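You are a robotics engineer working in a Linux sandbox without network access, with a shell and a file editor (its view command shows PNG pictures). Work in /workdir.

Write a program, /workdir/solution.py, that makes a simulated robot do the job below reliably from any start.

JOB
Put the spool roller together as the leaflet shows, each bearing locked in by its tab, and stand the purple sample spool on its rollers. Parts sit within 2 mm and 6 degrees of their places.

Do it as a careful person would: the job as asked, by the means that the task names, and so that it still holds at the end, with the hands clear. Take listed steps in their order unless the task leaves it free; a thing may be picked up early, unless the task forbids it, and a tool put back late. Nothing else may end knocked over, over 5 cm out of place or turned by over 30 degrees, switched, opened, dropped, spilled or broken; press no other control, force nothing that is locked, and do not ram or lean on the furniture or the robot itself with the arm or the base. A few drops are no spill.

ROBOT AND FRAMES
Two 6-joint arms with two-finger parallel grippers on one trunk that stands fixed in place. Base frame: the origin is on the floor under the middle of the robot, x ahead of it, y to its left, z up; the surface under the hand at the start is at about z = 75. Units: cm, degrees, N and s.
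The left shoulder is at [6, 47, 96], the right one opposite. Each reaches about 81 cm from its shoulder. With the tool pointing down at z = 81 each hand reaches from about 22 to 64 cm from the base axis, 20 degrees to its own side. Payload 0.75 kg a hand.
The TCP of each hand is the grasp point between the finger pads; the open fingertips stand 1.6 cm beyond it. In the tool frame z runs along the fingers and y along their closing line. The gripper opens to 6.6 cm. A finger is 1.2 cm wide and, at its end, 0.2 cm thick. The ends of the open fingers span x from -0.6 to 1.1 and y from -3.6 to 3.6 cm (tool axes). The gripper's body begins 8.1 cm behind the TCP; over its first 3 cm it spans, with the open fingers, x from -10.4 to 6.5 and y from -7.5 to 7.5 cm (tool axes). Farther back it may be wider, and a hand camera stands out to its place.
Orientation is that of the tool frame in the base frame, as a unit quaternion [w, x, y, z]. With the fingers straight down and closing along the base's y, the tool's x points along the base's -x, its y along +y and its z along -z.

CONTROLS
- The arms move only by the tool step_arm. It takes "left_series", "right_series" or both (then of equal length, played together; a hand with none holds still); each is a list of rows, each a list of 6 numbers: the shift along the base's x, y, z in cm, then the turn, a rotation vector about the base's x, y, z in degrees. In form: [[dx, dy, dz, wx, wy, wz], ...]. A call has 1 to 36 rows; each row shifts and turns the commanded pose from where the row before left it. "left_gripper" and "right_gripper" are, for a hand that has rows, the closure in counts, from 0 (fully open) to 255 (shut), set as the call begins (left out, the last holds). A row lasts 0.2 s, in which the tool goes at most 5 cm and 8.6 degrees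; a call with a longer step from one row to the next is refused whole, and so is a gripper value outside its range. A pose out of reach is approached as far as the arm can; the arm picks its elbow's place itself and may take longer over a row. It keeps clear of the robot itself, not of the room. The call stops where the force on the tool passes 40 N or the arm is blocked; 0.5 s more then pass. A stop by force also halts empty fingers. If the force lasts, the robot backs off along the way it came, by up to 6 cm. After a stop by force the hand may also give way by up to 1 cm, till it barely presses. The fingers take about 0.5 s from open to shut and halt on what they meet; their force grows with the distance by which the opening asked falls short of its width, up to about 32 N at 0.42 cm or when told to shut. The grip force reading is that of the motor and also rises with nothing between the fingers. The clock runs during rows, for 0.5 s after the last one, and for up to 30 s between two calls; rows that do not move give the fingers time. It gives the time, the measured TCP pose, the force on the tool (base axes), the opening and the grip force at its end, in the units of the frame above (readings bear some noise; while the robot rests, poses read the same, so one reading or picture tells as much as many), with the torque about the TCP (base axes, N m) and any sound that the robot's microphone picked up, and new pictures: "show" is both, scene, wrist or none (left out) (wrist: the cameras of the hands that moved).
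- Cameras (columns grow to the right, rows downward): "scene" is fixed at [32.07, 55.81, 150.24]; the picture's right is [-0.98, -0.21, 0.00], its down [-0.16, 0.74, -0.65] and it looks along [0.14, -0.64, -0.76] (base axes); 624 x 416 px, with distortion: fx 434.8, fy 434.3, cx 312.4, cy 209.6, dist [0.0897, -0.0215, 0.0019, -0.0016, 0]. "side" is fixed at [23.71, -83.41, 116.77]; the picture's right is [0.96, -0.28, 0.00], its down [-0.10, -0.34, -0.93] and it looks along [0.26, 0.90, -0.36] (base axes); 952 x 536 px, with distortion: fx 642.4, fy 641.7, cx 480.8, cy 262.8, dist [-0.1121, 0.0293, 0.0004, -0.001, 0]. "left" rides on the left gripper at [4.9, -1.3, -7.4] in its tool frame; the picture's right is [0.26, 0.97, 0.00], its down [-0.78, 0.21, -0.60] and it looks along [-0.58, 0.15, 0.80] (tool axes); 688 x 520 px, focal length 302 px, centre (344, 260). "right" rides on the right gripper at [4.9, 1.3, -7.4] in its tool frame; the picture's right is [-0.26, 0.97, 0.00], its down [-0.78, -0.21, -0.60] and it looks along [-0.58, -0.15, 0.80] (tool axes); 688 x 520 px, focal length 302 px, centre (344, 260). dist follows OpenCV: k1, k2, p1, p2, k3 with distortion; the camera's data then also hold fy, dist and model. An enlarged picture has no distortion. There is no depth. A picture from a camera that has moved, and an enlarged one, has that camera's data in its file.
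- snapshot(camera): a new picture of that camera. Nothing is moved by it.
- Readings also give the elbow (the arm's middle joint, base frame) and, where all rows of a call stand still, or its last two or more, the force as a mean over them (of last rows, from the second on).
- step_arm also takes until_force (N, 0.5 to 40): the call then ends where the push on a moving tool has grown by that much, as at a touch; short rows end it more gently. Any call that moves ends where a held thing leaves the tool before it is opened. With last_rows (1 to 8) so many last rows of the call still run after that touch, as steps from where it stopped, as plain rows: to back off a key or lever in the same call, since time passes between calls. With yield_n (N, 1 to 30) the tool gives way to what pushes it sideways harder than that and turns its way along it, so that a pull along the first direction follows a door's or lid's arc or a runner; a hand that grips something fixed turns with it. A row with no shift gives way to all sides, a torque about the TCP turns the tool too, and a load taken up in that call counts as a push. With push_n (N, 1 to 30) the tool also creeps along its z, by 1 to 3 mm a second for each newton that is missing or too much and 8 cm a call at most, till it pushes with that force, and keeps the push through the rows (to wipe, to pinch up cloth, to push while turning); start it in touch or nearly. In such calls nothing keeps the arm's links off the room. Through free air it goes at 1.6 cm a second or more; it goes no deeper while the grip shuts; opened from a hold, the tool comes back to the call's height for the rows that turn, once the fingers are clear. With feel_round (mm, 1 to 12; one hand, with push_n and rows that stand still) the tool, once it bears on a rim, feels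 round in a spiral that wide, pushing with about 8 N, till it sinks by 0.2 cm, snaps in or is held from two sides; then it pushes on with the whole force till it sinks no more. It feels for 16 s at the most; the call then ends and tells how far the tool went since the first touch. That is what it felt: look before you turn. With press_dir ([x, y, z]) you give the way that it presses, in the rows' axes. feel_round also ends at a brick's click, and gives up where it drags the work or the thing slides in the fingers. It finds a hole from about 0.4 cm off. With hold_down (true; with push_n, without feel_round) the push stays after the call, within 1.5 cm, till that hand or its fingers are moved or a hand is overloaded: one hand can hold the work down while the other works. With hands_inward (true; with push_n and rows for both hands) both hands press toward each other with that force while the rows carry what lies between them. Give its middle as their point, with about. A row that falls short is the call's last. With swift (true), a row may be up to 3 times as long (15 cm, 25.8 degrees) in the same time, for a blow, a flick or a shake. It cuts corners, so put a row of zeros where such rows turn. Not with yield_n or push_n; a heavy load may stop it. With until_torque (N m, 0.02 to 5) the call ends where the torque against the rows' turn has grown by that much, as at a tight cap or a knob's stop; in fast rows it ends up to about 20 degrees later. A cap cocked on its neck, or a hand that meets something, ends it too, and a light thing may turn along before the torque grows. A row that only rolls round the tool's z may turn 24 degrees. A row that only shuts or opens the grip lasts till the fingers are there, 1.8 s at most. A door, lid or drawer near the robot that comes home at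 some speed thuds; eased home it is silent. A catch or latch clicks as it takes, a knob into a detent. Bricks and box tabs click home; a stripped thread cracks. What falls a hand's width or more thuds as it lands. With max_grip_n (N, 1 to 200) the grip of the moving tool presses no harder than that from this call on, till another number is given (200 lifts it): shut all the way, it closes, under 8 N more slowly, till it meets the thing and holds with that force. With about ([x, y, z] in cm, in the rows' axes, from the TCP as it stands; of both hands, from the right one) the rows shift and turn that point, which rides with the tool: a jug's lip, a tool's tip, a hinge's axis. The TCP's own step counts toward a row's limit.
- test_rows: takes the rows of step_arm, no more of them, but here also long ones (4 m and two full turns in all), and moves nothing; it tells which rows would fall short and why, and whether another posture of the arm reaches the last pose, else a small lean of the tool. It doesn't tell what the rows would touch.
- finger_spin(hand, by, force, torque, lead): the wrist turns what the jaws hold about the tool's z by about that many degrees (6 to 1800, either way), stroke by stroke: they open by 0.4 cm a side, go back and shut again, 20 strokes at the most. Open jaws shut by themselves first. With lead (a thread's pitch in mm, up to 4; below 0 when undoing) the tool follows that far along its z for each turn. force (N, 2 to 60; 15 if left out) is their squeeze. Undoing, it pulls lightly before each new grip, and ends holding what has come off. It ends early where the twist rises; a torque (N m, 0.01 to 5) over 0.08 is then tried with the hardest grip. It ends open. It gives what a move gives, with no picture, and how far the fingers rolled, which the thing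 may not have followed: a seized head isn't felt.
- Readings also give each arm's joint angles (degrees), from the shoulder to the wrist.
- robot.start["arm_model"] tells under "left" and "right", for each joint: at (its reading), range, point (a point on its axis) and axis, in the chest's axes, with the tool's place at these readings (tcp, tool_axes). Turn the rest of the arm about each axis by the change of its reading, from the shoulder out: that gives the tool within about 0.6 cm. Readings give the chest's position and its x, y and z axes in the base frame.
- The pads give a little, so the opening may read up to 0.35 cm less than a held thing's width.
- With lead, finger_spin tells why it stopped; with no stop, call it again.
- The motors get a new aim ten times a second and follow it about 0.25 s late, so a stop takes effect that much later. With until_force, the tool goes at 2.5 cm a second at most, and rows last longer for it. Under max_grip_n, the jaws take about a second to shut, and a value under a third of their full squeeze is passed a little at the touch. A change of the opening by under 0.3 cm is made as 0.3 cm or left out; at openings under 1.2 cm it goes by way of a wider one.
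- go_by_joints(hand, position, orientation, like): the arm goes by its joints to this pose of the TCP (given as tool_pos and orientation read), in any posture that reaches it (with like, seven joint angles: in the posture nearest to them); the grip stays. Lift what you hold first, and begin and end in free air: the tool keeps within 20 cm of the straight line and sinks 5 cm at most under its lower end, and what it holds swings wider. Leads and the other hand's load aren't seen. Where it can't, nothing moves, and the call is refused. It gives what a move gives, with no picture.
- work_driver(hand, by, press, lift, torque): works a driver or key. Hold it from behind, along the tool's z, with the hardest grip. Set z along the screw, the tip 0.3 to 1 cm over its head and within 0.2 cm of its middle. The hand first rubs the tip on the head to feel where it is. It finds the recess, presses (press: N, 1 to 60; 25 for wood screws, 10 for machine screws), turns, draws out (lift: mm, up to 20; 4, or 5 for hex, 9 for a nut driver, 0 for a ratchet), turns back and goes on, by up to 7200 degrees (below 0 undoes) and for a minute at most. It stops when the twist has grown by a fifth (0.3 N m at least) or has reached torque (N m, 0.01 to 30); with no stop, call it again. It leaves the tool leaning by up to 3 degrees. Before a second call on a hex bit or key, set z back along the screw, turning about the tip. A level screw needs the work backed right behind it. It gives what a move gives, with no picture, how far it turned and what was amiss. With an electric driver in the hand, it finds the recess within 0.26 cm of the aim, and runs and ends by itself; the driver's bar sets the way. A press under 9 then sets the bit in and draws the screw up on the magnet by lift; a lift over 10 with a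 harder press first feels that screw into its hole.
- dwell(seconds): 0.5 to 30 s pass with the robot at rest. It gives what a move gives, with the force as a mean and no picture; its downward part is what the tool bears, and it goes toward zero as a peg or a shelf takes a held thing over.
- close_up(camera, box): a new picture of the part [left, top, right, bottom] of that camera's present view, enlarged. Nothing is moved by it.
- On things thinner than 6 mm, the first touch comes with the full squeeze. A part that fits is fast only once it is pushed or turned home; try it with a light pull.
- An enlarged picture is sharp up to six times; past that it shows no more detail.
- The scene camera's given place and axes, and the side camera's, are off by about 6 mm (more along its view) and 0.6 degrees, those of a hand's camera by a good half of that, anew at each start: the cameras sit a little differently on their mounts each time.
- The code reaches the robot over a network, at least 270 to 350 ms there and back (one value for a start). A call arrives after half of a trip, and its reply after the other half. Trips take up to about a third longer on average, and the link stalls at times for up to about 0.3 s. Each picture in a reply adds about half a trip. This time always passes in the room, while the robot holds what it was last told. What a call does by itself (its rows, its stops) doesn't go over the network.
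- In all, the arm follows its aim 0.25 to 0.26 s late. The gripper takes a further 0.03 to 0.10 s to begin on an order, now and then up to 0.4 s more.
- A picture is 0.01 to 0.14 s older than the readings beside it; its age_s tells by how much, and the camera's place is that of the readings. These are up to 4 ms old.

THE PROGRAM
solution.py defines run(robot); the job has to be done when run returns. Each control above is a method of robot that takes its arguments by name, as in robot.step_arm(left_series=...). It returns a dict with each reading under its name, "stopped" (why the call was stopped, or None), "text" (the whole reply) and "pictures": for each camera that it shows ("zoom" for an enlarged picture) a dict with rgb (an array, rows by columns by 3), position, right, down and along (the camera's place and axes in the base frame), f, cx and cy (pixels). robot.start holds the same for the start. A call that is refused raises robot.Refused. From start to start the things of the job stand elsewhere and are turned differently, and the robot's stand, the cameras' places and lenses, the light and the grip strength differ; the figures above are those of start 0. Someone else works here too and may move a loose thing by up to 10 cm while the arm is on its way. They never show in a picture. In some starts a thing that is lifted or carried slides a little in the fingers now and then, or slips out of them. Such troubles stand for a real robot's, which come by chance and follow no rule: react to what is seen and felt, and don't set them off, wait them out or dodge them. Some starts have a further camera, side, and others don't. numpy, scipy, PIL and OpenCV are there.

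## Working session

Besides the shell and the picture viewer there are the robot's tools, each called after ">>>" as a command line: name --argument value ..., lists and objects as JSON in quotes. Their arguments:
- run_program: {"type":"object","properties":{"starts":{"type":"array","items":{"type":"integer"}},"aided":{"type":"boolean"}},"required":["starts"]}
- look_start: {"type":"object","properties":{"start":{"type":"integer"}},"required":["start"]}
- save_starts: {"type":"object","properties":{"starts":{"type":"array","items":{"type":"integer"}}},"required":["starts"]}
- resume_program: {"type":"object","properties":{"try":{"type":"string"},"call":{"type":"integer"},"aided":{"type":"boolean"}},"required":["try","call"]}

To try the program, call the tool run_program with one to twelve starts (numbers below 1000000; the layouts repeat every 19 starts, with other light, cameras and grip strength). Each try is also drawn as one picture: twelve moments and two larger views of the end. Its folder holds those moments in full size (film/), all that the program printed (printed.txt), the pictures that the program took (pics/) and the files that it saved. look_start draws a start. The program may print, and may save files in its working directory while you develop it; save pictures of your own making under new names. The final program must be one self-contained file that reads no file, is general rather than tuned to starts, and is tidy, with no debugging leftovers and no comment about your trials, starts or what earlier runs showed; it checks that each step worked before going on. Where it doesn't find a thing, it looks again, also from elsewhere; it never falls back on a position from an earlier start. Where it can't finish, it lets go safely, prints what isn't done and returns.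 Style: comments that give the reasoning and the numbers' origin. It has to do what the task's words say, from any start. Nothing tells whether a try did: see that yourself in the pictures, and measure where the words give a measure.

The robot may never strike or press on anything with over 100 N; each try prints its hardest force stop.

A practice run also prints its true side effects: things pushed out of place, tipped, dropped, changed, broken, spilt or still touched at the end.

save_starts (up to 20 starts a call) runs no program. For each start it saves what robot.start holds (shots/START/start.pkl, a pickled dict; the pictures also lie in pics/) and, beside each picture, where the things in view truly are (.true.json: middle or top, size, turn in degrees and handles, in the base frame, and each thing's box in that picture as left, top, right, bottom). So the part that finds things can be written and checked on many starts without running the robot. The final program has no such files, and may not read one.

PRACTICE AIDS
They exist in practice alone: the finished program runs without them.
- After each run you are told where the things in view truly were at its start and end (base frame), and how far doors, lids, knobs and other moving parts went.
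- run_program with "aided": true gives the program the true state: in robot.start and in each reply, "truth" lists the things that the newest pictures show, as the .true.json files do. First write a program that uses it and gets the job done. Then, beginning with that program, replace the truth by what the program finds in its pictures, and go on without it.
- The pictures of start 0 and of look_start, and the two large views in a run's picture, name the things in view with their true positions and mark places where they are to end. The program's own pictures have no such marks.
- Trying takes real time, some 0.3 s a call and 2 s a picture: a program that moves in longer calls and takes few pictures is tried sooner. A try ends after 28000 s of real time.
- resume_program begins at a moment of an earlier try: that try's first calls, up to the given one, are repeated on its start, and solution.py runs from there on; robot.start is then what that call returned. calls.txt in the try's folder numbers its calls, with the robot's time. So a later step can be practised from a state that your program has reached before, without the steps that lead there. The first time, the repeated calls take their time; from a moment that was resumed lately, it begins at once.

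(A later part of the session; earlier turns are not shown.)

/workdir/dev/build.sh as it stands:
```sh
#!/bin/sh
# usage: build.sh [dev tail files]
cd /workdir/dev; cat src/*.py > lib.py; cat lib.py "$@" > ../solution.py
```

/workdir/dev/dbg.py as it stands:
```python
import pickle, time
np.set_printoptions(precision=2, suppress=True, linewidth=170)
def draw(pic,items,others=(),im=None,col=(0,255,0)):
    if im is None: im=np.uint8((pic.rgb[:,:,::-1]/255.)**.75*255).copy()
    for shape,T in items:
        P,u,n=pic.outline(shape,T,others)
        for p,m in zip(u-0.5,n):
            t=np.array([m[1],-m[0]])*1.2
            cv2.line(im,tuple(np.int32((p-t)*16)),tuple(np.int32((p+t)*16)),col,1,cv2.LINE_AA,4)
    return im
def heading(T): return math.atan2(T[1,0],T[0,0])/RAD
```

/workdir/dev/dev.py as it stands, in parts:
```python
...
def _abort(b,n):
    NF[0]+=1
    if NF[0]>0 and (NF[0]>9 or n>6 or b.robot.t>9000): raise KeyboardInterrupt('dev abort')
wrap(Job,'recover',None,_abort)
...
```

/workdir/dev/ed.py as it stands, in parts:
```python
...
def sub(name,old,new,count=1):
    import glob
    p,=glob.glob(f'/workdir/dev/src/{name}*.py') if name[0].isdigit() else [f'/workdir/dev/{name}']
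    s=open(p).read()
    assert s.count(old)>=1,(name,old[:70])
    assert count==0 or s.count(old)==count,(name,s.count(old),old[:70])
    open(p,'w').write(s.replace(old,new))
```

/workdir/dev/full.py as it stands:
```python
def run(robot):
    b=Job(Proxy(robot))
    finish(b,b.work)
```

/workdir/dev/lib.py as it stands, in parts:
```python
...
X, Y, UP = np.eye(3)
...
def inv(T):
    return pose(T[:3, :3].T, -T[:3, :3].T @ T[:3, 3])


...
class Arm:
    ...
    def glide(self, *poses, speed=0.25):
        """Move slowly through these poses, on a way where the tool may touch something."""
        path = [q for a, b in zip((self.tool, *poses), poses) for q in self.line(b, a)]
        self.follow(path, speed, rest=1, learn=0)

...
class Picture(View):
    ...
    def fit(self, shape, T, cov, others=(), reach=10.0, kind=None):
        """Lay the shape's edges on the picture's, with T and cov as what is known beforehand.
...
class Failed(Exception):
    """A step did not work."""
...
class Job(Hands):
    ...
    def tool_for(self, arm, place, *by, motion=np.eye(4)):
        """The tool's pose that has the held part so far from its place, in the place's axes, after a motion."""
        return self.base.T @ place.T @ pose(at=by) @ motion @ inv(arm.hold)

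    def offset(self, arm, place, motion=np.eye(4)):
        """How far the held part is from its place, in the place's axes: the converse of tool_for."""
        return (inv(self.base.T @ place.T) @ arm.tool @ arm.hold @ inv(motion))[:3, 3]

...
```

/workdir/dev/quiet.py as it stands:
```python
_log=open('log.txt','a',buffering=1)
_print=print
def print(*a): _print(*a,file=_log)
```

```bash
cd /workdir/runs; sed 's/  */ /g; s/\[ /[/g' 057_start247/log.txt | awk '/centre_in/{s=""} /^ lean|^ glide|^ press|^ open/{s=s" "$1":"$4} /sits .* spool/{print $5,$6,$7,$8,"|",s; s=""} /TRUTH|Trying|undone|END/{print}' | sed 's/glide:/g/g; s/lean:/L/g; s/press:/P/g; s/open:/O/g' | cut -c1-150
```

```text
False [0.09 0.16 -0.05 |  g0.03 g-0.06 g0.07 L0.37 L-0.2 g0.04 g0.13 O0.29
False [0.02 0.19 -0.06 | 
True [0.09 0.16 -0.05 | 
TRUTH 0 {'roller base': [42.9, -2.3, 75.7], 'sample spool': [42.9, -2.1, 85.5]} [2.0, -2.4, -6.6, -2.3]
True [0.08 0.02 -0.06 |  g-0.03 g0.03 g0.1 L0.4 L-0.25 g-0.03 g0.02 O0.05
TRUTH 1 {'roller base': [42.9, -2.3, 75.7], 'sample spool': [42.9, -2.4, 85.5]} [2.0, -2.4, -6.6, -2.3]
True [0.08 0.11 -0.04 |  g0.07 g0.1 P-0.11 g-0.1 L0.34 L-0.41 g-0.21 g-0.11 g0.14 g-0.19 g0.07 g0.13 g0.02 g0.08 O0.14
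TRUTH 2 {'roller base': [42.9, -2.3, 75.7], 'sample spool': [42.9, -2.2, 85.5]} [2.0, -2.4, -6.6, -2.3]
Trying again: the spool stands on a flange
True [0.08 0.06 -0.04 |  g0.12 g0.12 P-0.15 g-0.09 L0.45 L-0.32 g0.16 g0.25 g-0.05 g0.08 O0.04
TRUTH 3 {'roller base': [42.9, -2.3, 75.7], 'sample spool': [42.9, -2.3, 85.5]} [2.0, -2.3, -6.6, -2.3]
Trying again: the spool stands on a flange
True [0.08 0.07 -0.03 |  g-0.03 g0.07 g0.03 L0.45 L-0.35 g-0.13 g-0.02 g-0.12 g0.04 O0.07
TRUTH 4 {'roller base': [42.9, -2.3, 75.7], 'sample spool': [42.9, -2.3, 85.5]} [1.9, -2.4, -6.6, -2.3]
True [0.12 0.04 -0.05 |  g0.06 g0.07 P-0.1 g-0.13 L0.41 L-0.37 g-0.11 g0.07 O0.27
TRUTH 5 {'roller base': [42.9, -2.4, 75.7], 'sample spool': [42.9, -2.3, 85.5]} [1.9, -2.4, -6.7, -2.4]
True [0.1 0.03 -0.04 |  g0.14 g0.01 g0.05 g0.03 L0.43 L-0.29 g-0.06 g0.14 g-0.05 g0.03 O0.08
TRUTH 6 {'roller base': [42.9, -2.4, 75.7], 'sample spool': [42.8, -2.4, 85.5]} [1.9, -2.4, -6.7, -2.4]
False [0.08 0.14 -0.04 |  g0. g0.08 g0.01 L0.51 L-0.28 g0.02 g0.01 g0.06 g0.18 g-0.02 g0.14 O0.15
True [-0.02 0.08 -0.08 | 
TRUTH 7 {'roller base': [42.9, -2.4, 75.7], 'sample spool': [42.9, -2.3, 85.5]} [1.9, -2.5, -6.7, -2.4]
True [0.04 0.1 -0.08 |  g0.04 g0.08 P-0.13 g-0.17 L0.48 L-0.44 g-0.09 g-0.17 g-0.01 g0.19 g-0.07 g0.05 O-0.02
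TRUTH 8 {'roller base': [42.8, -2.4, 75.7], 'sample spool': [42.9, -2.3, 85.5]} [1.9, -2.5, -6.7, -2.3]
True [0.01 -0.04 -0.08 |  g0.12 g0.02 P-0.08 g0.02 L0.38 L-0.36 g0.05 g0.13 g0.04 g0.02 O0.04
TRUTH 9 {'roller base': [42.8, -2.4, 75.7], 'sample spool': [42.9, -2.4, 85.5]} [1.9, -2.4, -6.7, -2.3]
True [0.01 -0.02 -0.07 |  g-0.25 g0.19 g-0.02 g0.1 g0.16 L0.38 L-0.34 g-0.09 g-0. O-0.06
TRUTH 10 {'roller base': [42.8, -2.4, 75.7], 'sample spool': [42.9, -2.4, 85.5]} [1.9, -2.5, -6.7, -2.4]
True [0.03 0.08 -0.08 |  g0.02 g0.03 g0.23 L0.37 L-0.24 g-0.12 g0.09 O-0.15
TRUTH 11 {'roller base': [42.8, -2.4, 75.7], 'sample spool': [42.9, -2.3, 85.5]} [1.9, -2.5, -6.7, -2.4]
True [0.06 0.01 -0.07 |  g0.05 g0.05 g0.03 L0.39 L-0.29 g-0.05 g0.02 O-0.01
TRUTH 12 {'roller base': [42.8, -2.4, 75.7], 'sample spool': [42.9, -2.4, 85.6]} [1.9, -2.5, -6.7, -2.4]
Trying again: the spool stands on a flange
True [0.02 0.03 -0.06 |  g0.02 g0.06 g0.16 L0.39 L-0.29 g-0.06 g-0.04 g0.01 g0.02 O0.03
TRUTH 13 {'roller base': [42.8, -2.4, 75.7], 'sample spool': [42.9, -2.4, 85.6]} [1.9, -2.5, -6.7, -2.4]
Trying again: the spool stands on a flange
True [0.05 -0.04 -0.07 |  g0.01 g0. g0.04 L0.35 L-0.3 g-0.18 g0.01 O0.09
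TRUTH 14 {'roller base': [42.8, -2.5, 75.7], 'sample spool': [42.9, -2.5, 85.6]} [1.8, -2.6, -6.8, -2.4]
True [0.03 -0.04 -0.04 |  g0.06 g0.08 g0.14 L0.39 L-0.33 g-0.22 g0. O0.28
TRUTH 15 {'roller base': [42.8, -2.5, 75.7], 'sample spool': [42.9, -2.5, 85.6]} [1.8, -2.6, -6.8, -2.4]
undone {}
END t 3913 cpu 100 calls 1750 pics 126 built 15
```

```bash
cd /workdir/runs; sed 's/  */ /g; s/\[ /[/g' 057_start247/log.txt | grep -B13 'stands on a flange' | cut -c1-90 | head -64
```

```text
 centre_in 1269
 straight_in 1269
 glide 1271 [0.09 0.11 0.9 0.44 -0.22 -0.2 ] F [1.4 0.7 -1.5]
 glide 1272 [0.01 0.06 0.06 0.33 -0.1 -0.19] F [0.8 0.6 -1.9]
 seat 1272
 glide 1273 [0.03 0.01 0.16 0.09 -0.21 -0.11] F [-3.7 -4.5 -3.8]
 press 1274 [-0.04 -0.04 -0.04 -0.14 -0.1 -0.14] F [0.5 -0.6 4.3]
 lean 1275 [-0.18 0.48 0.29 -0.28 0.25 0.04] F [-5.5 -9.1 -5.4]
 lean 1276 [-0.08 -0.32 0.08 -0.07 -0.09 0.22] F [5.3 9.4 -3.5]
 glide 1277 [0.01 0.13 0.38 0.33 -0.1 -0.2 ] F [-4.5 -6.3 -5.3]
 glide 1278 [0.04 0.23 0.21 0.41 -0.22 0.05] F [0.3 0.9 -1.6]
 glide 1279 [-0.18 -0.15 0.06 -0.36 0.38 -0.18] F [-0.7 -1.2 -4.1]
 glide 1280 [-0.01 0.02 0.31 0.09 0.01 -0.12] F [3.2 4.2 -3.4]
Trying again: the spool stands on a flange
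--
 hold 1321 True [0.01 0.03 -0.04 -0.4 0.18 -0.08] raw [0.01 0.03 -0.05 -0.41 0.26 -0.08] l
 assembly 1323 right True [-0. -0.03 0.02 -0.02 -0.14 0.13] z 75.00 whole 0.94 sp 0.00 sh 
 centre_in 1324
 straight_in 1324
 glide 1326 [0.01 0.14 1. 0.39 -0.15 -0.09] F [0.3 1.2 -1.3]
 glide 1327 [0.03 0.11 0.34 0.41 -0.15 -0.18] F [1.5 1.6 -1.5]
 press 1328 [-0.12 -0.22 0.03 -0.27 0.21 -0.27] F [-1.8 -3.8 -0.7]
 seat 1328
 glide 1329 [-0.02 -0.14 0.02 0.05 -0.02 -0.1 ] F [5.6 7. -1.3]
 lean 1330 [-0.07 0.3 0.4 0.06 -0.03 -0.13] F [-4.8 -7.7 -4.5]
 lean 1331 [-0.2 -0.34 0.18 0.23 -0.02 0.28] F [6.2 9. -3.2]
 glide 1332 [-0.02 -0.1 0.39 0.33 -0.14 -0.42] F [-5.1 -6.8 -4.2]
 glide 1333 [-0.01 0.03 0.38 0.33 -0.15 -0.42] F [-3.8 -5. -3.9]
Trying again: the spool stands on a flange
--
 straight_in 1637
 glide 1639 [0.15 0.2 1.08 0.51 -0.25 -0.22] F [2. 1.3 -1.6]
 glide 1641 [-0.01 -0.05 0.79 0.14 -0.02 -0.04] F [5.8 8.2 -3.1]
 glide 1642 [0.02 0.03 0.49 0.37 -0.24 0.01] F [1.2 -0.3 -1.1]
 press 1643 [-0.27 -0.27 0.11 -0.3 0.33 -0.08] F [-4. -5.5 -2.2]
 seat 1643
 glide 1644 [-0.06 -0.11 0.06 0.27 -0.24 -0.1 ] F [5.3 6.7 -2.6]
 lean 1645 [-0.16 0.65 0.6 0.42 -0.25 0.46] F [-4.3 -6.6 -4.2]
 lean 1646 [0.07 -0.51 0.45 0.25 -0.24 0.01] F [5. 7.9 -3. ]
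 glide 1647 [0.06 0.27 0.69 0.74 -0.61 -0.17] F [-1.1 -2.7 -2.6]
 glide 1648 [0.05 0.28 0.4 0.69 -0.36 0.17] F [2.6 4.7 3.2]
 glide 1649 [-0.08 0.02 0.32 0.13 -0.13 0.09] F [1.6 2.9 -0.9]
 glide 1650 [0. 0.09 0.33 0.39 -0.24 -0.1 ] F [-0.8 -1.5 -2.1]
Trying again: the spool stands on a flange
--
 hold 1686 True [-0.01 0.01 -0.04 -0.19 -0.2 -0.03] raw [-0.01 0.01 -0.05 -0.19 -0.22 -0.0
 assembly 1688 right True [0.02 -0.01 -0. -0.15 -0.26 -0.04] z 74.99 whole 0.89 sp 0.00 sh
 centre_in 1689
 straight_in 1689
 glide 1691 [-0.02 -0.07 0.64 0.28 -0.13 -0.1 ] F [0.7 0.6 -2.1]
 glide 1692 [0.05 0.04 0.24 0.49 -0.24 0.06] F [1. 0. -1.7]
 press 1693 [0.02 -0.13 0.01 0.03 -0.23 0. ] F [2.8 3. 3. ]
 seat 1693
 glide 1694 [-0.02 -0.13 0.01 0.17 -0.01 -0.1 ] F [-5. -6.3 -3.6]
 lean 1695 [-0.04 0.32 0.38 0.15 -0.13 -0.01] F [-4.5 -8.7 -4.1]
 lean 1696 [-0.15 -0.46 0.16 0.33 -0.23 0.4 ] F [3.1 7.1 -4.1]
 glide 1697 [-0.06 -0.29 0.41 0.07 -0.12 -0.23] F [-4.8 -7.3 -3.9]
 glide 1698 [0.07 -0.04 0.27 0.4 -0.35 -0.18] F [-2. -3.2 -2.8]
Trying again: the spool stands on a flange
```

```bash
cd /workdir/dev; cat > /tmp/ed4.py <<'EOF'
from ed import sub
sub('90', '''        y = middle = np.mean(stops)
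        for _ in range(4):
            arm.glide(self.tool_for(arm, place, x, y, z + 0.15))
            arm.glide(self.tool_for(arm, place, x, y, z - 0.1))
            miss = self.offset(arm, place)[1] - middle
            if abs(miss) < 0.06:
                break
            y -= 0.6 * miss
        if self.offset(arm, place)[2] > z + 0.2:
            raise Failed('the spool stands on a flange')
''', '''        # It is set down again and again, each time with the aim corrected by most of what the hand missed by.
        wanted, trim = np.array([x, np.mean(stops), z]), np.zeros(3)
        for _ in range(6):
            for up in (0.15, -0.1):
                arm.glide(self.tool_for(arm, place, *wanted - trim + up * UP))
            miss = self.offset(arm, place) - wanted
            if abs(miss[1]) < 0.06 and miss[2] < 0.15:
                break
            trim += miss * (0, 0.6, 0.5)
        # On a flange it would be 4 mm higher.
        if miss[2] > 0.25:
            raise Failed('the spool does not come down on the rollers')
''')
sub('90', "abs((inv(T0) @ T)[1, 3]) < 0.13)", "abs((inv(T0) @ fit[0])[1, 3]) < 0.14)")
EOF
PYTHONPATH=. python3 /tmp/ed4.py; sed -i 's/b.robot.t>9000/b.robot.t>4300/' dev.py; ./build.sh dbg.py quiet.py dev.py full.py; python3 lint.py; awk 'length>120' lib.py
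```

```text
undefined set()
attrs set()
unused ['run'] []
```

>>> run_program --starts '[249,250,251,252,253,254,255,256,257,258,259,260]'

```text
start 249: the program ran to its end; ended at 1629 s after 754 calls; force stops 0; side effects: none; picture: runs/058_start249/film.png
truly, at the start (base frame, cm): roller base middle [62.9, -7.7, 75.7], turned -74.0 degrees; side frame middle [49.7, 8.3, 77.9], turned 90.0 degrees; roller middle [55.9, 16.6, 76.7], turned -90.0 degrees; small bearing middle [44.7, 13.7, 76.5], turned -90.0 degrees; locking tab middle [44.2, 18.5, 77.2], turned -90.0 degrees; small bearing middle [49.7, 13.6, 76.5], turned -90.0 degrees; locking tab middle [49.7, 18.4, 77.2], turned -90.0 degrees; side frame middle [52.9, -23.8, 77.9], turned -93.0 degrees; roller middle [58.7, -32.4, 76.7], turned -93.0 degrees; small bearing middle [47.7, -28.9, 76.5], turned -93.0 degrees; locking tab middle [47.0, -33.7, 77.2], turned -93.0 degrees; small bearing middle [54.2, -30.9, 76.5], turned 57.0 degrees; locking tab middle [50.7, -39.4, 75.9], turned -27.0 degrees; filament guide middle [49.7, 28.6, 77.7], turned -90.0 degrees; sample spool middle [52.1, -44.9, 82.0], turned -93.0 degrees; roller tray middle [49.7, 20.6, 75.6], turned -90.0 degrees
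truly, at the end (base frame, cm): roller base middle [45.5, -6.5, 75.7], turned -89.0 degrees; side frame middle [45.4, -2.1, 77.9], turned 91.0 degrees; roller middle [48.5, -6.4, 78.8], turned -89.0 degrees; small bearing middle [48.5, -2.5, 78.8], turned -89.0 degrees; locking tab middle [48.4, -2.0, 80.0], turned -89.0 degrees; small bearing middle [42.4, -2.6, 78.8], turned -89.0 degrees; locking tab middle [42.4, -2.1, 80.0], turned -89.0 degrees; side frame middle [45.5, -10.7, 77.9], turned -89.0 degrees; roller middle [42.4, -6.5, 78.8], turned 91.0 degrees; small bearing middle [42.5, -10.3, 78.8], turned 91.0 degrees; locking tab middle [42.5, -10.8, 80.0], turned -89.0 degrees; small bearing middle [48.5, -10.2, 78.8], turned -89.0 degrees; locking tab middle [48.6, -10.7, 80.0], turned 91.0 degrees; filament guide middle [39.8, -6.5, 77.7], turned -89.0 degrees; sample spool middle [45.5, -6.6, 85.5], turned -89.0 degrees; spool tray middle [52.3, -36.1, 75.6], turned -93.0 degrees

start 250: the program ran to its end; ended at 2009 s after 881 calls; force stops 0; side effects: none; picture: runs/058_start250/film.png
truly, at the start (base frame, cm): roller base middle [36.0, -3.9, 75.7], turned -88.0 degrees; side frame middle [32.6, 10.0, 77.9], turned 94.0 degrees; roller middle [38.1, 18.7, 76.7], turned -86.0 degrees; small bearing middle [27.2, 14.9, 76.5], turned -86.0 degrees; locking tab middle [26.3, 19.7, 77.2], turned -86.0 degrees; small bearing middle [32.2, 15.3, 76.5], turned -86.0 degrees; locking tab middle [31.8, 20.1, 77.2], turned -86.0 degrees; side frame middle [31.8, -19.2, 77.9], turned -90.0 degrees; roller middle [38.3, -26.5, 76.7], turned -177.0 degrees; small bearing middle [26.8, -24.5, 76.5], turned -90.0 degrees;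 locking tab middle [26.3, -29.3, 77.2], turned -90.0 degrees; small bearing middle [31.0, -22.9, 76.5], turned 93.0 degrees; locking tab middle [35.0, -34.5, 75.9], turned -26.0 degrees; filament guide middle [31.1, 30.2, 77.7], turned -86.0 degrees; sample spool middle [31.9, -40.3, 82.0], turned -90.0 degrees; roller tray middle [31.7, 22.3, 75.6], turned -86.0 degrees
truly, at the end (base frame, cm): roller base middle [36.0, -3.7, 75.7], turned -88.0 degrees; side frame middle [35.9, 0.6, 77.9], turned 92.0 degrees; roller middle [39.0, -3.6, 78.8], turned -89.0 degrees; small bearing middle [38.9, 0.3, 78.8], turned 92.0 degrees; locking tab middle [32.9, 0.6, 80.0], turned -88.0 degrees; small bearing middle [32.9, 0.1, 78.8], turned 92.0 degrees; locking tab middle [38.9, 0.8, 80.0], turned -88.0 degrees; side frame middle [36.1, -8.0, 77.9], turned -88.0 degrees; roller middle [33.0, -3.7, 78.8], turned -89.0 degrees; small bearing middle [39.1, -7.4, 78.8], turned 92.0 degrees; locking tab middle [33.2, -8.1, 80.0], turned -88.0 degrees; locking tab middle [39.1, -7.9, 80.0], turned 92.0 degrees; filament guide middle [37.2, 25.7, 76.2], turned -90.0 degrees; sample spool middle [31.9, -40.3, 82.0], turned -90.0 degrees; spool tray middle [31.8, -31.5, 75.6], turned -90.0 degrees; roller tray middle [31.6, 22.3, 75.6], turned -86.0 degrees
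truly, parts that move: brass insert slides from 0 (shut) to 3 (open) mm: 0 at the start, 0 to 0 on the way, 0 at the end

start 251: the program ran to its end; ended at 1564 s after 716 calls; force stops 0; side effects: none; picture: runs/058_start251/film.png
truly, at the start (base frame, cm): roller base middle [45.1, -7.2, 75.7], turned 81.0 degrees; side frame middle [45.9, 6.6, 77.9], turned 93.0 degrees; roller middle [51.7, 15.3, 76.7], turned -87.0 degrees; small bearing middle [40.7, 11.7, 76.5], turned -87.0 degrees; locking tab middle [39.9, 16.5, 77.2], turned -87.0 degrees; small bearing middle [45.7, 12.0, 76.5], turned -87.0 degrees; locking tab middle [45.4, 16.8, 77.2], turned -87.0 degrees; side frame middle [48.1, -25.0, 77.9], turned -93.0 degrees; roller middle [55.9, -32.1, 76.7], turned -83.0 degrees; small bearing middle [42.8, -30.1, 76.5], turned -93.0 degrees; locking tab middle [41.5, -38.6, 75.9], turned -63.0 degrees; small bearing middle [49.7, -33.0, 76.5], turned -144.0 degrees; locking tab middle [46.3, -39.2, 75.9], turned 132.0 degrees; filament guide middle [44.9, 27.0, 77.7], turned -87.0 degrees; sample spool middle [47.0, -46.1, 82.0], turned -93.0 degrees; spool tray middle [47.4, -37.3, 75.6], turned -93.0 degrees
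truly, at the end (base frame, cm): roller base middle [42.1, -7.8, 75.7], turned -89.0 degrees; side frame middle [42.1, -3.4, 77.9], turned 91.0 degrees; roller middle [45.2, -7.8, 78.8], turned -89.0 degrees; small bearing middle [45.2, -3.8, 78.8], turned -89.0 degrees; locking tab middle [45.1, -3.3, 80.0], turned -89.0 degrees; small bearing middle [39.1, -3.9, 78.8], turned -89.0 degrees; locking tab middle [39.1, -3.4, 80.0], turned -89.0 degrees; side frame middle [42.2, -12.1, 77.9], turned -89.0 degrees; roller middle [39.1, -7.8, 78.8], turned 91.0 degrees; small bearing middle [39.2, -11.6, 78.8], turned 91.0 degrees; locking tab middle [45.2, -12.1, 80.0], turned 91.0 degrees; locking tab middle [39.3, -12.1, 80.0], turned 91.0 degrees; filament guide middle [36.6, -7.8, 77.7], turned -89.0 degrees; sample spool middle [42.2, -7.8, 85.5], turned 90.0 degrees; spool tray middle [47.4, -37.3, 75.6], turned -93.0 degrees; roller tray middle [45.6, 18.9, 75.6], turned -87.0 degrees

start 252: the program ran to its end; ended at 1509 s after 700 calls; force stops 0; side effects: none; picture: runs/058_start252/film.png
truly, at the start (base frame, cm): roller base middle [41.5, -13.9, 75.7], turned -107.0 degrees; side frame middle [43.7, 0.8, 77.9], turned 89.0 degrees; roller middle [50.0, 9.0, 76.7], turned -91.0 degrees; small bearing middle [38.7, 6.2, 76.5], turned -91.0 degrees; locking tab middle [38.4, 11.0, 77.2], turned -91.0 degrees; small bearing middle [43.7, 6.1, 76.5], turned -91.0 degrees; locking tab middle [43.9, 10.9, 77.2], turned -91.0 degrees; side frame middle [41.0, -29.1, 77.9], turned -87.0 degrees; roller middle [47.6, -37.2, 76.7], turned -87.0 degrees; small bearing middle [36.2, -34.7, 76.5], turned -87.0 degrees; locking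 tab middle [36.0, -39.5, 77.2], turned -87.0 degrees; small bearing middle [41.2, -34.4, 76.5], turned -87.0 degrees; locking tab middle [41.5, -39.2, 77.2], turned -87.0 degrees; filament guide middle [44.1, 21.1, 77.7], turned -91.0 degrees; sample spool middle [42.1, -50.2, 82.0], turned -87.0 degrees; spool tray middle [41.6, -41.4, 75.6], turned -87.0 degrees
truly, at the end (base frame, cm): roller base middle [37.4, -12.5, 75.7], turned -93.0 degrees; side frame middle [37.2, -16.8, 77.9], turned -93.0 degrees; roller middle [34.4, -12.4, 78.8], turned -93.0 degrees; small bearing middle [40.2, -16.6, 78.8], turned -93.0 degrees; locking tab middle [40.6, -8.3, 80.0], turned -93.0 degrees; small bearing middle [40.6, -8.9, 78.8], turned -93.0 degrees; locking tab middle [34.6, -8.0, 80.0], turned -93.0 degrees; side frame middle [37.6, -8.2, 77.9], turned 87.0 degrees; roller middle [40.4, -12.7, 78.8], turned 87.0 degrees; small bearing middle [34.6, -8.6, 78.8], turned -93.0 degrees; locking tab middle [34.2, -16.8, 80.0], turned -93.0 degrees; small bearing middle [34.2, -16.2, 78.8], turned 87.0 degrees; locking tab middle [40.1, -17.1, 80.0], turned 87.0 degrees; filament guide middle [31.8, -12.3, 77.7], turned -91.0 degrees; sample spool middle [37.4, -12.5, 85.5], turned -93.0 degrees; spool tray middle [41.6, -41.4, 75.6], turned -87.0 degrees

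start 253: the program ran to its end; ended at 1915 s after 893 calls; force stops 0; side effects: none; picture: runs/058_start253/film.png
truly, at the start (base frame, cm): roller base middle [52.9, -3.5, 75.7], turned 178.0 degrees; side frame middle [46.8, 10.2, 77.9], turned 89.0 degrees; roller middle [53.1, 18.5, 76.7], turned -91.0 degrees; small bearing middle [41.9, 15.7, 76.5], turned -91.0 degrees; locking tab middle [41.5, 20.5, 77.2], turned -91.0 degrees; small bearing middle [46.9, 15.6, 76.5], turned -91.0 degrees; locking tab middle [47.0, 20.4, 77.2], turned -91.0 degrees; side frame middle [46.8, -19.2, 77.9], turned -90.0 degrees; roller middle [53.0, -27.5, 76.7], turned -90.0 degrees; small bearing middle [40.9, -22.7, 76.5], turned 144.0 degrees; locking tab middle [41.3, -29.3, 77.2], turned -90.0 degrees; small bearing middle [46.8, -24.5, 76.5], turned -90.0 degrees; locking tab middle [44.3, -32.5, 75.9], turned -76.0 degrees; filament guide middle [47.1, 30.6, 77.7], turned -91.0 degrees; sample spool middle [46.9, -40.3, 82.0], turned -90.0 degrees; spool tray middle [46.8, -31.5, 75.6], turned -90.0 degrees
truly, at the end (base frame, cm): roller base middle [43.2, -2.7, 75.7], turned -89.0 degrees; side frame middle [43.2, 1.6, 77.9], turned 92.0 degrees; roller middle [46.3, -2.7, 78.8], turned -89.0 degrees; small bearing middle [46.2, 1.3, 78.8], turned -88.0 degrees; locking tab middle [46.1, 1.8, 80.0], turned -88.0 degrees; small bearing middle [40.1, 1.1, 78.8], turned -89.0 degrees; locking tab middle [40.1, 1.6, 80.0], turned -88.0 degrees; side frame middle [43.4, -7.0, 77.9], turned -88.0 degrees; roller middle [40.2, -2.8, 78.8], turned 91.0 degrees; small bearing middle [40.3, -6.6, 78.8], turned -89.0 degrees; locking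 tab middle [40.3, -7.2, 80.0], turned -88.0 degrees; small bearing middle [46.4, -6.5, 78.8], turned 91.0 degrees; locking tab middle [46.3, -7.1, 80.0], turned 92.0 degrees; filament guide middle [37.6, -2.9, 77.7], turned -88.0 degrees; sample spool middle [43.3, -2.6, 85.5], turned -89.0 degrees; spool tray middle [46.8, -31.5, 75.6], turned -90.0 degrees

start 254: the program ran to its end; ended at 1880 s after 835 calls; force stops 0; side effects: none; picture: runs/058_start254/film.png
truly, at the start (base frame, cm): roller base middle [50.1, -4.6, 75.7], turned 72.0 degrees; side frame middle [51.7, 10.5, 77.9], turned 95.0 degrees; roller middle [57.1, 19.3, 76.7], turned -85.0 degrees; small bearing middle [46.2, 15.4, 76.5], turned -85.0 degrees; locking tab middle [45.3, 20.1, 77.2], turned -85.0 degrees; small bearing middle [51.2, 15.8, 76.5], turned -85.0 degrees; locking tab middle [50.8, 20.6, 77.2], turned -85.0 degrees; side frame middle [51.8, -19.2, 77.9], turned -90.0 degrees; roller middle [58.0, -27.5, 76.7], turned -90.0 degrees; small bearing middle [46.8, -26.6, 76.5], turned 52.0 degrees; locking tab middle [46.3, -29.3, 77.2], turned -90.0 degrees; small bearing middle [53.6, -24.6, 76.5], turned 1.0 degrees; locking tab middle [53.7, -30.4, 76.3], turned 121.0 degrees; filament guide middle [49.9, 30.8, 77.7], turned -85.0 degrees; sample spool middle [51.9, -40.3, 82.0], turned -90.0 degrees; spool tray middle [51.8, -31.5, 75.6], turned -90.0 degrees
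truly, at the end (base frame, cm): roller base middle [47.4, -1.8, 75.7], turned -89.0 degrees; side frame middle [47.3, 2.5, 77.9], turned 91.0 degrees; roller middle [50.4, -1.7, 78.8], turned -89.0 degrees; small bearing middle [44.3, 2.0, 78.8], turned -89.0 degrees; locking tab middle [50.3, 2.6, 80.0], turned -89.0 degrees; small bearing middle [50.3, 2.1, 78.8], turned -89.0 degrees; locking tab middle [44.3, 2.5, 80.0], turned -89.0 degrees; side frame middle [47.4, -6.1, 77.9], turned -89.0 degrees; roller middle [44.3, -1.8, 78.8], turned 91.0 degrees; small bearing middle [50.4, -5.5, 78.8], turned -89.0 degrees; locking tab middle [44.5, -6.2, 80.0], turned -89.0 degrees; small bearing middle [44.4, -5.7, 78.8], turned 91.0 degrees; locking tab middle [50.5, -6.1, 80.0], turned 91.0 degrees; filament guide middle [41.8, -1.9, 77.7], turned -87.0 degrees; sample spool middle [47.4, -1.7, 85.5], turned -89.0 degrees; spool tray middle [51.9, -31.5, 75.6], turned -90.0 degrees

start 255: the program ran to its end; ended at 1756 s after 796 calls; force stops 0; side effects: none; picture: runs/058_start255/film.png
truly, at the start (base frame, cm): roller base middle [43.4, -0.5, 75.7], turned -92.0 degrees; side frame middle [34.6, 12.4, 77.9], turned 91.0 degrees; roller middle [40.7, 20.9, 76.7], turned -89.0 degrees; small bearing middle [29.5, 17.7, 76.5], turned -89.0 degrees; locking tab middle [28.9, 22.4, 77.2], turned -89.0 degrees; small bearing middle [34.5, 17.8, 76.5], turned -89.0 degrees; locking tab middle [34.4, 22.6, 77.2], turned -89.0 degrees; side frame middle [36.8, -14.2, 77.9], turned -90.0 degrees; roller middle [43.0, -22.5, 76.7], turned -90.0 degrees; small bearing middle [31.8, -19.5, 76.5], turned -90.0 degrees; locking tab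 middle [31.3, -24.3, 77.2], turned -90.0 degrees; small bearing middle [39.3, -20.9, 76.5], turned 76.0 degrees; locking tab middle [33.9, -29.0, 75.9], turned 159.0 degrees; filament guide middle [34.2, 32.7, 77.7], turned -89.0 degrees; sample spool middle [36.9, -35.3, 82.0], turned -90.0 degrees; roller tray middle [34.4, 24.8, 75.6], turned -89.0 degrees
truly, at the end (base frame, cm): roller base middle [35.2, 0.6, 75.7], turned -89.0 degrees; side frame middle [35.1, 4.9, 77.9], turned 91.0 degrees; roller middle [38.3, 0.7, 78.8], turned -89.0 degrees; small bearing middle [38.2, 4.6, 78.8], turned 91.0 degrees; locking tab middle [32.1, 4.9, 80.0], turned -89.0 degrees; small bearing middle [32.1, 4.4, 78.8], turned 91.0 degrees; locking tab middle [38.1, 5.1, 80.0], turned -89.0 degrees; side frame middle [35.3, -3.7, 77.9], turned -89.0 degrees; roller middle [32.2, 0.6, 78.8], turned 91.0 degrees; small bearing middle [32.3, -3.3, 78.8], turned 91.0 degrees; locking tab middle [32.4, -3.8, 80.0], turned -89.0 degrees; small bearing middle [38.3, -3.2, 78.8], turned -88.0 degrees; locking tab middle [38.4, -3.7, 80.0], turned 92.0 degrees; filament guide middle [29.6, 0.5, 77.7], turned -89.0 degrees; sample spool middle [35.2, 0.6, 85.5], turned 91.0 degrees; spool tray middle [36.9, -26.5, 75.6], turned -90.0 degrees
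truly, parts that move: brass insert slides from 0 (shut) to 3 (open) mm: 0 at the start, 0 to 0 on the way, 0 at the end

start 256: the program ran to its end; ended at 1433 s after 673 calls; force stops 0; side effects: none; picture: runs/058_start256/film.png
truly, at the start (base frame, cm): roller base middle [35.3, -0.3, 75.7], turned -85.0 degrees; side frame middle [32.7, 12.9, 77.9], turned 88.0 degrees; roller middle [39.1, 21.0, 76.7], turned -92.0 degrees; small bearing middle [27.8, 18.4, 76.5], turned -92.0 degrees; locking tab middle [27.5, 23.2, 77.2], turned -92.0 degrees; small bearing middle [32.8, 18.2, 76.5], turned -92.0 degrees; locking tab middle [33.0, 23.0, 77.2], turned -92.0 degrees; side frame middle [32.0, -15.2, 77.9], turned -91.0 degrees; roller middle [38.1, -23.6, 76.7], turned -91.0 degrees; small bearing middle [26.9, -20.4, 76.5], turned -91.0 degrees; locking tab middle [26.3, -25.2, 77.2], turned -91.0 degrees; small bearing middle [31.9, -20.5, 76.5], turned -91.0 degrees; locking tab middle [31.8, -25.3, 77.2], turned -91.0 degrees; filament guide middle [33.3, 33.2, 77.7], turned -92.0 degrees; sample spool middle [31.7, -36.3, 82.0], turned -91.0 degrees; spool tray middle [31.8, -27.5, 75.6], turned -91.0 degrees
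truly, at the end (base frame, cm): roller base middle [35.2, -0.1, 75.7], turned -85.0 degrees; side frame middle [34.8, 4.2, 77.9], turned 95.0 degrees; roller middle [38.2, 0.2, 78.8], turned -85.0 degrees; small bearing middle [37.9, 4.0, 78.8], turned 95.0 degrees; locking tab middle [31.8, 4.0, 80.0], turned -85.0 degrees; small bearing middle [31.9, 3.4, 78.8], turned -85.0 degrees; locking tab middle [37.8, 4.5, 80.0], turned -85.0 degrees; side frame middle [35.6, -4.4, 77.9], turned -85.0 degrees; roller middle [32.2, -0.4, 78.8], turned 95.0 degrees; small bearing middle [38.5, -3.7, 78.8], turned 95.0 degrees; locking tab middle [38.6, -4.2, 80.0], turned -85.0 degrees; small bearing middle [32.5, -4.3, 78.8], turned 95.0 degrees; locking tab middle [32.6, -4.8, 80.0], turned 95.0 degrees; filament guide middle [29.6, -0.6, 77.7], turned 95.0 degrees; sample spool middle [35.2, -0.1, 85.5], turned -85.0 degrees; spool tray middle [31.8, -27.5, 75.6], turned -91.0 degrees
truly, parts that move: insert press knob slides from 0 (shut) to 75 (open) mm: -0 at the start, -0 to -0 on the way, -0 at the end

start 257: the program ran to its end; ended at 1542 s after 704 calls; force stops 0; side effects: none; picture: runs/058_start257/film.png
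truly, at the start (base frame, cm): roller base middle [52.9, -7.8, 75.7], turned 165.0 degrees; side frame middle [48.6, 7.3, 77.9], turned 90.0 degrees; roller middle [54.7, 15.7, 76.7], turned -90.0 degrees; small bearing middle [43.5, 12.6, 76.5], turned -90.0 degrees; locking tab middle [43.0, 17.4, 77.2], turned -90.0 degrees; small bearing middle [48.5, 12.6, 76.5], turned -90.0 degrees; locking tab middle [48.5, 17.4, 77.2], turned -90.0 degrees; side frame middle [46.8, -24.2, 77.9], turned -90.0 degrees; roller middle [53.0, -32.5, 76.7], turned -90.0 degrees; small bearing middle [41.8, -29.5, 76.5], turned -90.0 degrees; locking tab middle [41.3, -34.3, 77.2], turned -90.0 degrees; small bearing middle [46.8, -29.5, 76.5], turned -90.0 degrees; locking tab middle [46.8, -34.3, 77.2], turned -90.0 degrees; filament guide middle [48.5, 27.6, 77.7], turned -90.0 degrees; sample spool middle [46.7, -46.3, 82.0], turned -86.0 degrees; spool tray middle [46.8, -36.5, 75.6], turned -90.0 degrees
truly, at the end (base frame, cm): roller base middle [42.4, -7.2, 75.7], turned -87.0 degrees; side frame middle [42.1, -2.9, 77.9], turned 93.0 degrees; roller middle [45.4, -7.1, 78.8], turned -87.0 degrees; small bearing middle [45.2, -3.2, 78.8], turned -87.0 degrees; locking tab middle [45.1, -2.7, 80.0], turned -87.0 degrees; small bearing middle [39.2, -3.5, 78.8], turned -87.0 degrees; locking tab middle [39.1, -3.0, 80.0], turned -87.0 degrees; side frame middle [42.5, -11.5, 77.9], turned -87.0 degrees; roller middle [39.3, -7.4, 78.8], turned 93.0 degrees; small bearing middle [45.5, -10.9, 78.8], turned -87.0 degrees; locking tab middle [45.6, -11.5, 80.0], turned -87.0 degrees; locking tab middle [39.6, -11.7, 80.0], turned 93.0 degrees; filament guide middle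 [36.8, -7.5, 77.7], turned -87.0 degrees; sample spool middle [42.3, -7.2, 85.5], turned 93.0 degrees; spool tray middle [46.7, -36.5, 75.6], turned -90.0 degrees; roller tray middle [48.7, 19.6, 75.6], turned -90.0 degrees

start 258: the program ran to its end; ended at 1814 s after 856 calls; force stops 0; side effects: none; picture: runs/058_start258/film.png
truly, at the start (base frame, cm): roller base middle [55.5, 5.1, 75.7], turned -163.0 degrees; side frame middle [45.4, 19.0, 77.9], turned 90.0 degrees; roller middle [51.7, 27.3, 76.7], turned -90.0 degrees; small bearing middle [40.4, 24.4, 76.5], turned -90.0 degrees; locking tab middle [40.0, 29.2, 77.2], turned -90.0 degrees; small bearing middle [45.4, 24.4, 76.5], turned -90.0 degrees; locking tab middle [45.5, 29.2, 77.2], turned -90.0 degrees; side frame middle [46.8, -9.2, 77.9], turned -90.0 degrees; roller middle [53.0, -17.5, 76.7], turned -90.0 degrees; small bearing middle [41.8, -14.5, 76.5], turned -90.0 degrees; locking tab middle [44.4, -23.6, 75.9], turned 140.0 degrees; small bearing middle [46.8, -14.5, 76.5], turned -90.0 degrees; locking tab middle [46.8, -19.3, 77.2], turned -90.0 degrees; filament guide middle [45.5, 39.4, 77.7], turned -90.0 degrees; sample spool middle [46.9, -30.3, 82.0], turned -90.0 degrees; spool tray middle [46.8, -21.5, 75.6], turned -90.0 degrees
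truly, at the end (base frame, cm): roller base middle [41.7, 3.6, 75.7], turned -91.0 degrees; side frame middle [41.8, 7.9, 77.9], turned 89.0 degrees; roller middle [38.7, 3.6, 78.8], turned -91.0 degrees; small bearing middle [44.8, 7.4, 78.8], turned -91.0 degrees; locking tab middle [38.8, 8.0, 80.0], turned -91.0 degrees; locking tab middle [44.7, 7.9, 80.0], turned -91.0 degrees; side frame middle [41.6, -0.7, 77.9], turned -91.0 degrees; roller middle [44.7, 3.5, 78.8], turned -91.0 degrees; small bearing middle [38.6, -0.2, 78.8], turned 89.0 degrees; locking tab middle [44.6, -0.8, 80.0], turned 89.0 degrees; small bearing middle [44.6, -0.3, 78.8], turned 89.0 degrees; locking tab middle [38.6, -0.7, 80.0], turned 89.0 degrees; filament guide middle [36.1, 3.7, 77.7], turned -91.0 degrees; sample spool middle [41.7, 3.5, 85.5], turned -91.0 degrees; roller tray middle [45.7, 31.3, 75.6], turned -90.0 degrees; red lead middle [48.3, -47.0, 75.2]

start 259: the program ran to its end; ended at 2935 s after 1249 calls; force stops 0; side effects: none; picture: runs/058_start259/film.png
truly, at the start (base frame, cm): roller base middle [35.7, -11.0, 75.7], turned -100.0 degrees; side frame middle [30.8, 4.5, 77.9], turned 91.0 degrees; roller middle [36.8, 13.0, 76.7], turned -89.0 degrees; small bearing middle [25.7, 9.8, 76.5], turned -89.0 degrees; locking tab middle [25.1, 14.6, 77.2], turned -89.0 degrees; small bearing middle [30.7, 9.9, 76.5], turned -89.0 degrees; locking tab middle [30.6, 14.7, 77.2], turned -89.0 degrees; side frame middle [33.1, -25.0, 77.9], turned -93.0 degrees; roller middle [38.9, -33.7, 76.7], turned -93.0 degrees; small bearing middle [27.8, -30.1, 76.5], turned -93.0 degrees; locking tab middle [27.0, -39.7, 75.9], turned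 107.0 degrees; small bearing middle [33.0, -37.1, 76.5], turned -137.0 degrees; locking tab middle [34.9, -40.9, 75.9], turned 115.0 degrees; filament guide middle [30.4, 24.9, 77.7], turned -89.0 degrees; sample spool middle [32.2, -46.2, 82.0], turned -93.0 degrees; soldering iron middle [57.5, -34.0, 78.9], turned -90.0 degrees
truly, at the end (base frame, cm): roller base middle [33.3, -9.2, 75.7], turned -89.0 degrees; side frame middle [33.4, -13.5, 77.9], turned -88.0 degrees; roller middle [36.3, -9.0, 78.8], turned -89.0 degrees; small bearing middle [36.3, -12.9, 78.8], turned -89.0 degrees; locking tab middle [36.2, -4.7, 80.0], turned 91.0 degrees; small bearing middle [30.2, -5.4, 78.8], turned 91.0 degrees; locking tab middle [30.2, -4.8, 80.0], turned -89.0 degrees; side frame middle [33.2, -4.8, 77.9], turned 91.0 degrees; roller middle [30.3, -9.2, 78.8], turned 91.0 degrees; small bearing middle [30.4, -13.1, 78.8], turned 92.0 degrees; locking tab middle [36.4, -13.4, 80.0], turned 91.0 degrees; small bearing middle [36.2, -5.2, 78.8], turned 91.0 degrees; locking tab middle [30.4, -13.6, 80.0], turned 92.0 degrees; filament guide middle [27.7, -9.3, 77.7], turned -90.0 degrees; sample spool middle [62.1, -50.5, 81.6], turned -75.0 degrees; spool tray middle [32.5, -37.4, 75.6], turned -92.0 degrees
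truly, parts that move: brass insert slides from 0 (shut) to 3 (open) mm: 0 at the start, 0 to 0 on the way, 0 at the end; insert press knob slides from 0 (shut) to 75 (open) mm: -0 at the start, -0 to -0 on the way, -0 at the end

start 260: the program ran to its end; ended at 1755 s after 807 calls; force stops 0; side effects: none; picture: runs/058_start260/film.png
truly, at the start (base frame, cm): roller base middle [51.1, 0.0, 75.7], turned -95.0 degrees; side frame middle [47.4, 14.3, 77.9], turned 89.0 degrees; roller middle [53.8, 22.5, 76.7], turned -91.0 degrees; small bearing middle [42.5, 19.7, 76.5], turned -91.0 degrees; locking tab middle [42.1, 24.5, 77.2], turned -91.0 degrees; small bearing middle [47.5, 19.6, 76.5], turned -91.0 degrees; locking tab middle [47.6, 24.4, 77.2], turned -91.0 degrees; side frame middle [47.5, -14.4, 77.9], turned -91.0 degrees; roller middle [51.6, -27.9, 76.7], turned 134.0 degrees; small bearing middle [42.4, -19.7, 76.5], turned -91.0 degrees; locking tab middle [41.9, -24.5, 77.2], turned -91.0 degrees; small bearing middle [48.6, -17.6, 76.5], turned -81.0 degrees; locking tab middle [44.6, -30.2, 75.9], turned -178.0 degrees; filament guide middle [47.8, 34.6, 77.7], turned -91.0 degrees; sample spool middle [47.1, -38.9, 82.0], turned 88.0 degrees; roller tray middle [47.6, 26.6, 75.6], turned -91.0 degrees
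truly, at the end (base frame, cm): roller base middle [43.2, 0.1, 75.7], turned -92.0 degrees; side frame middle [43.4, 4.4, 77.9], turned 88.0 degrees; roller middle [40.2, 0.1, 78.8], turned -92.0 degrees; small bearing middle [46.4, 3.8, 78.8], turned -92.0 degrees; locking tab middle [46.4, 4.3, 80.0], turned -92.0 degrees; locking tab middle [40.4, 4.5, 80.0], turned -92.0 degrees; side frame middle [43.1, -4.2, 77.9], turned -92.0 degrees; roller middle [46.3, -0.1, 78.8], turned -92.0 degrees; small bearing middle [40.1, -3.7, 78.8], turned -92.0 degrees; locking tab middle [40.1, -4.2, 80.0], turned -92.0 degrees; small bearing middle [46.1, -3.9, 78.8], turned -92.0 degrees; locking tab middle [46.1, -4.4, 80.0], turned 88.0 degrees; filament guide middle [37.6, 0.2, 77.7], turned -92.0 degrees; sample spool middle [43.3, 0.1, 85.5], turned -92.0 degrees; spool tray middle [47.4, -26.8, 75.6], turned -91.0 degrees; roller tray middle [47.7, 26.5, 75.6], turned -91.0 degrees
```

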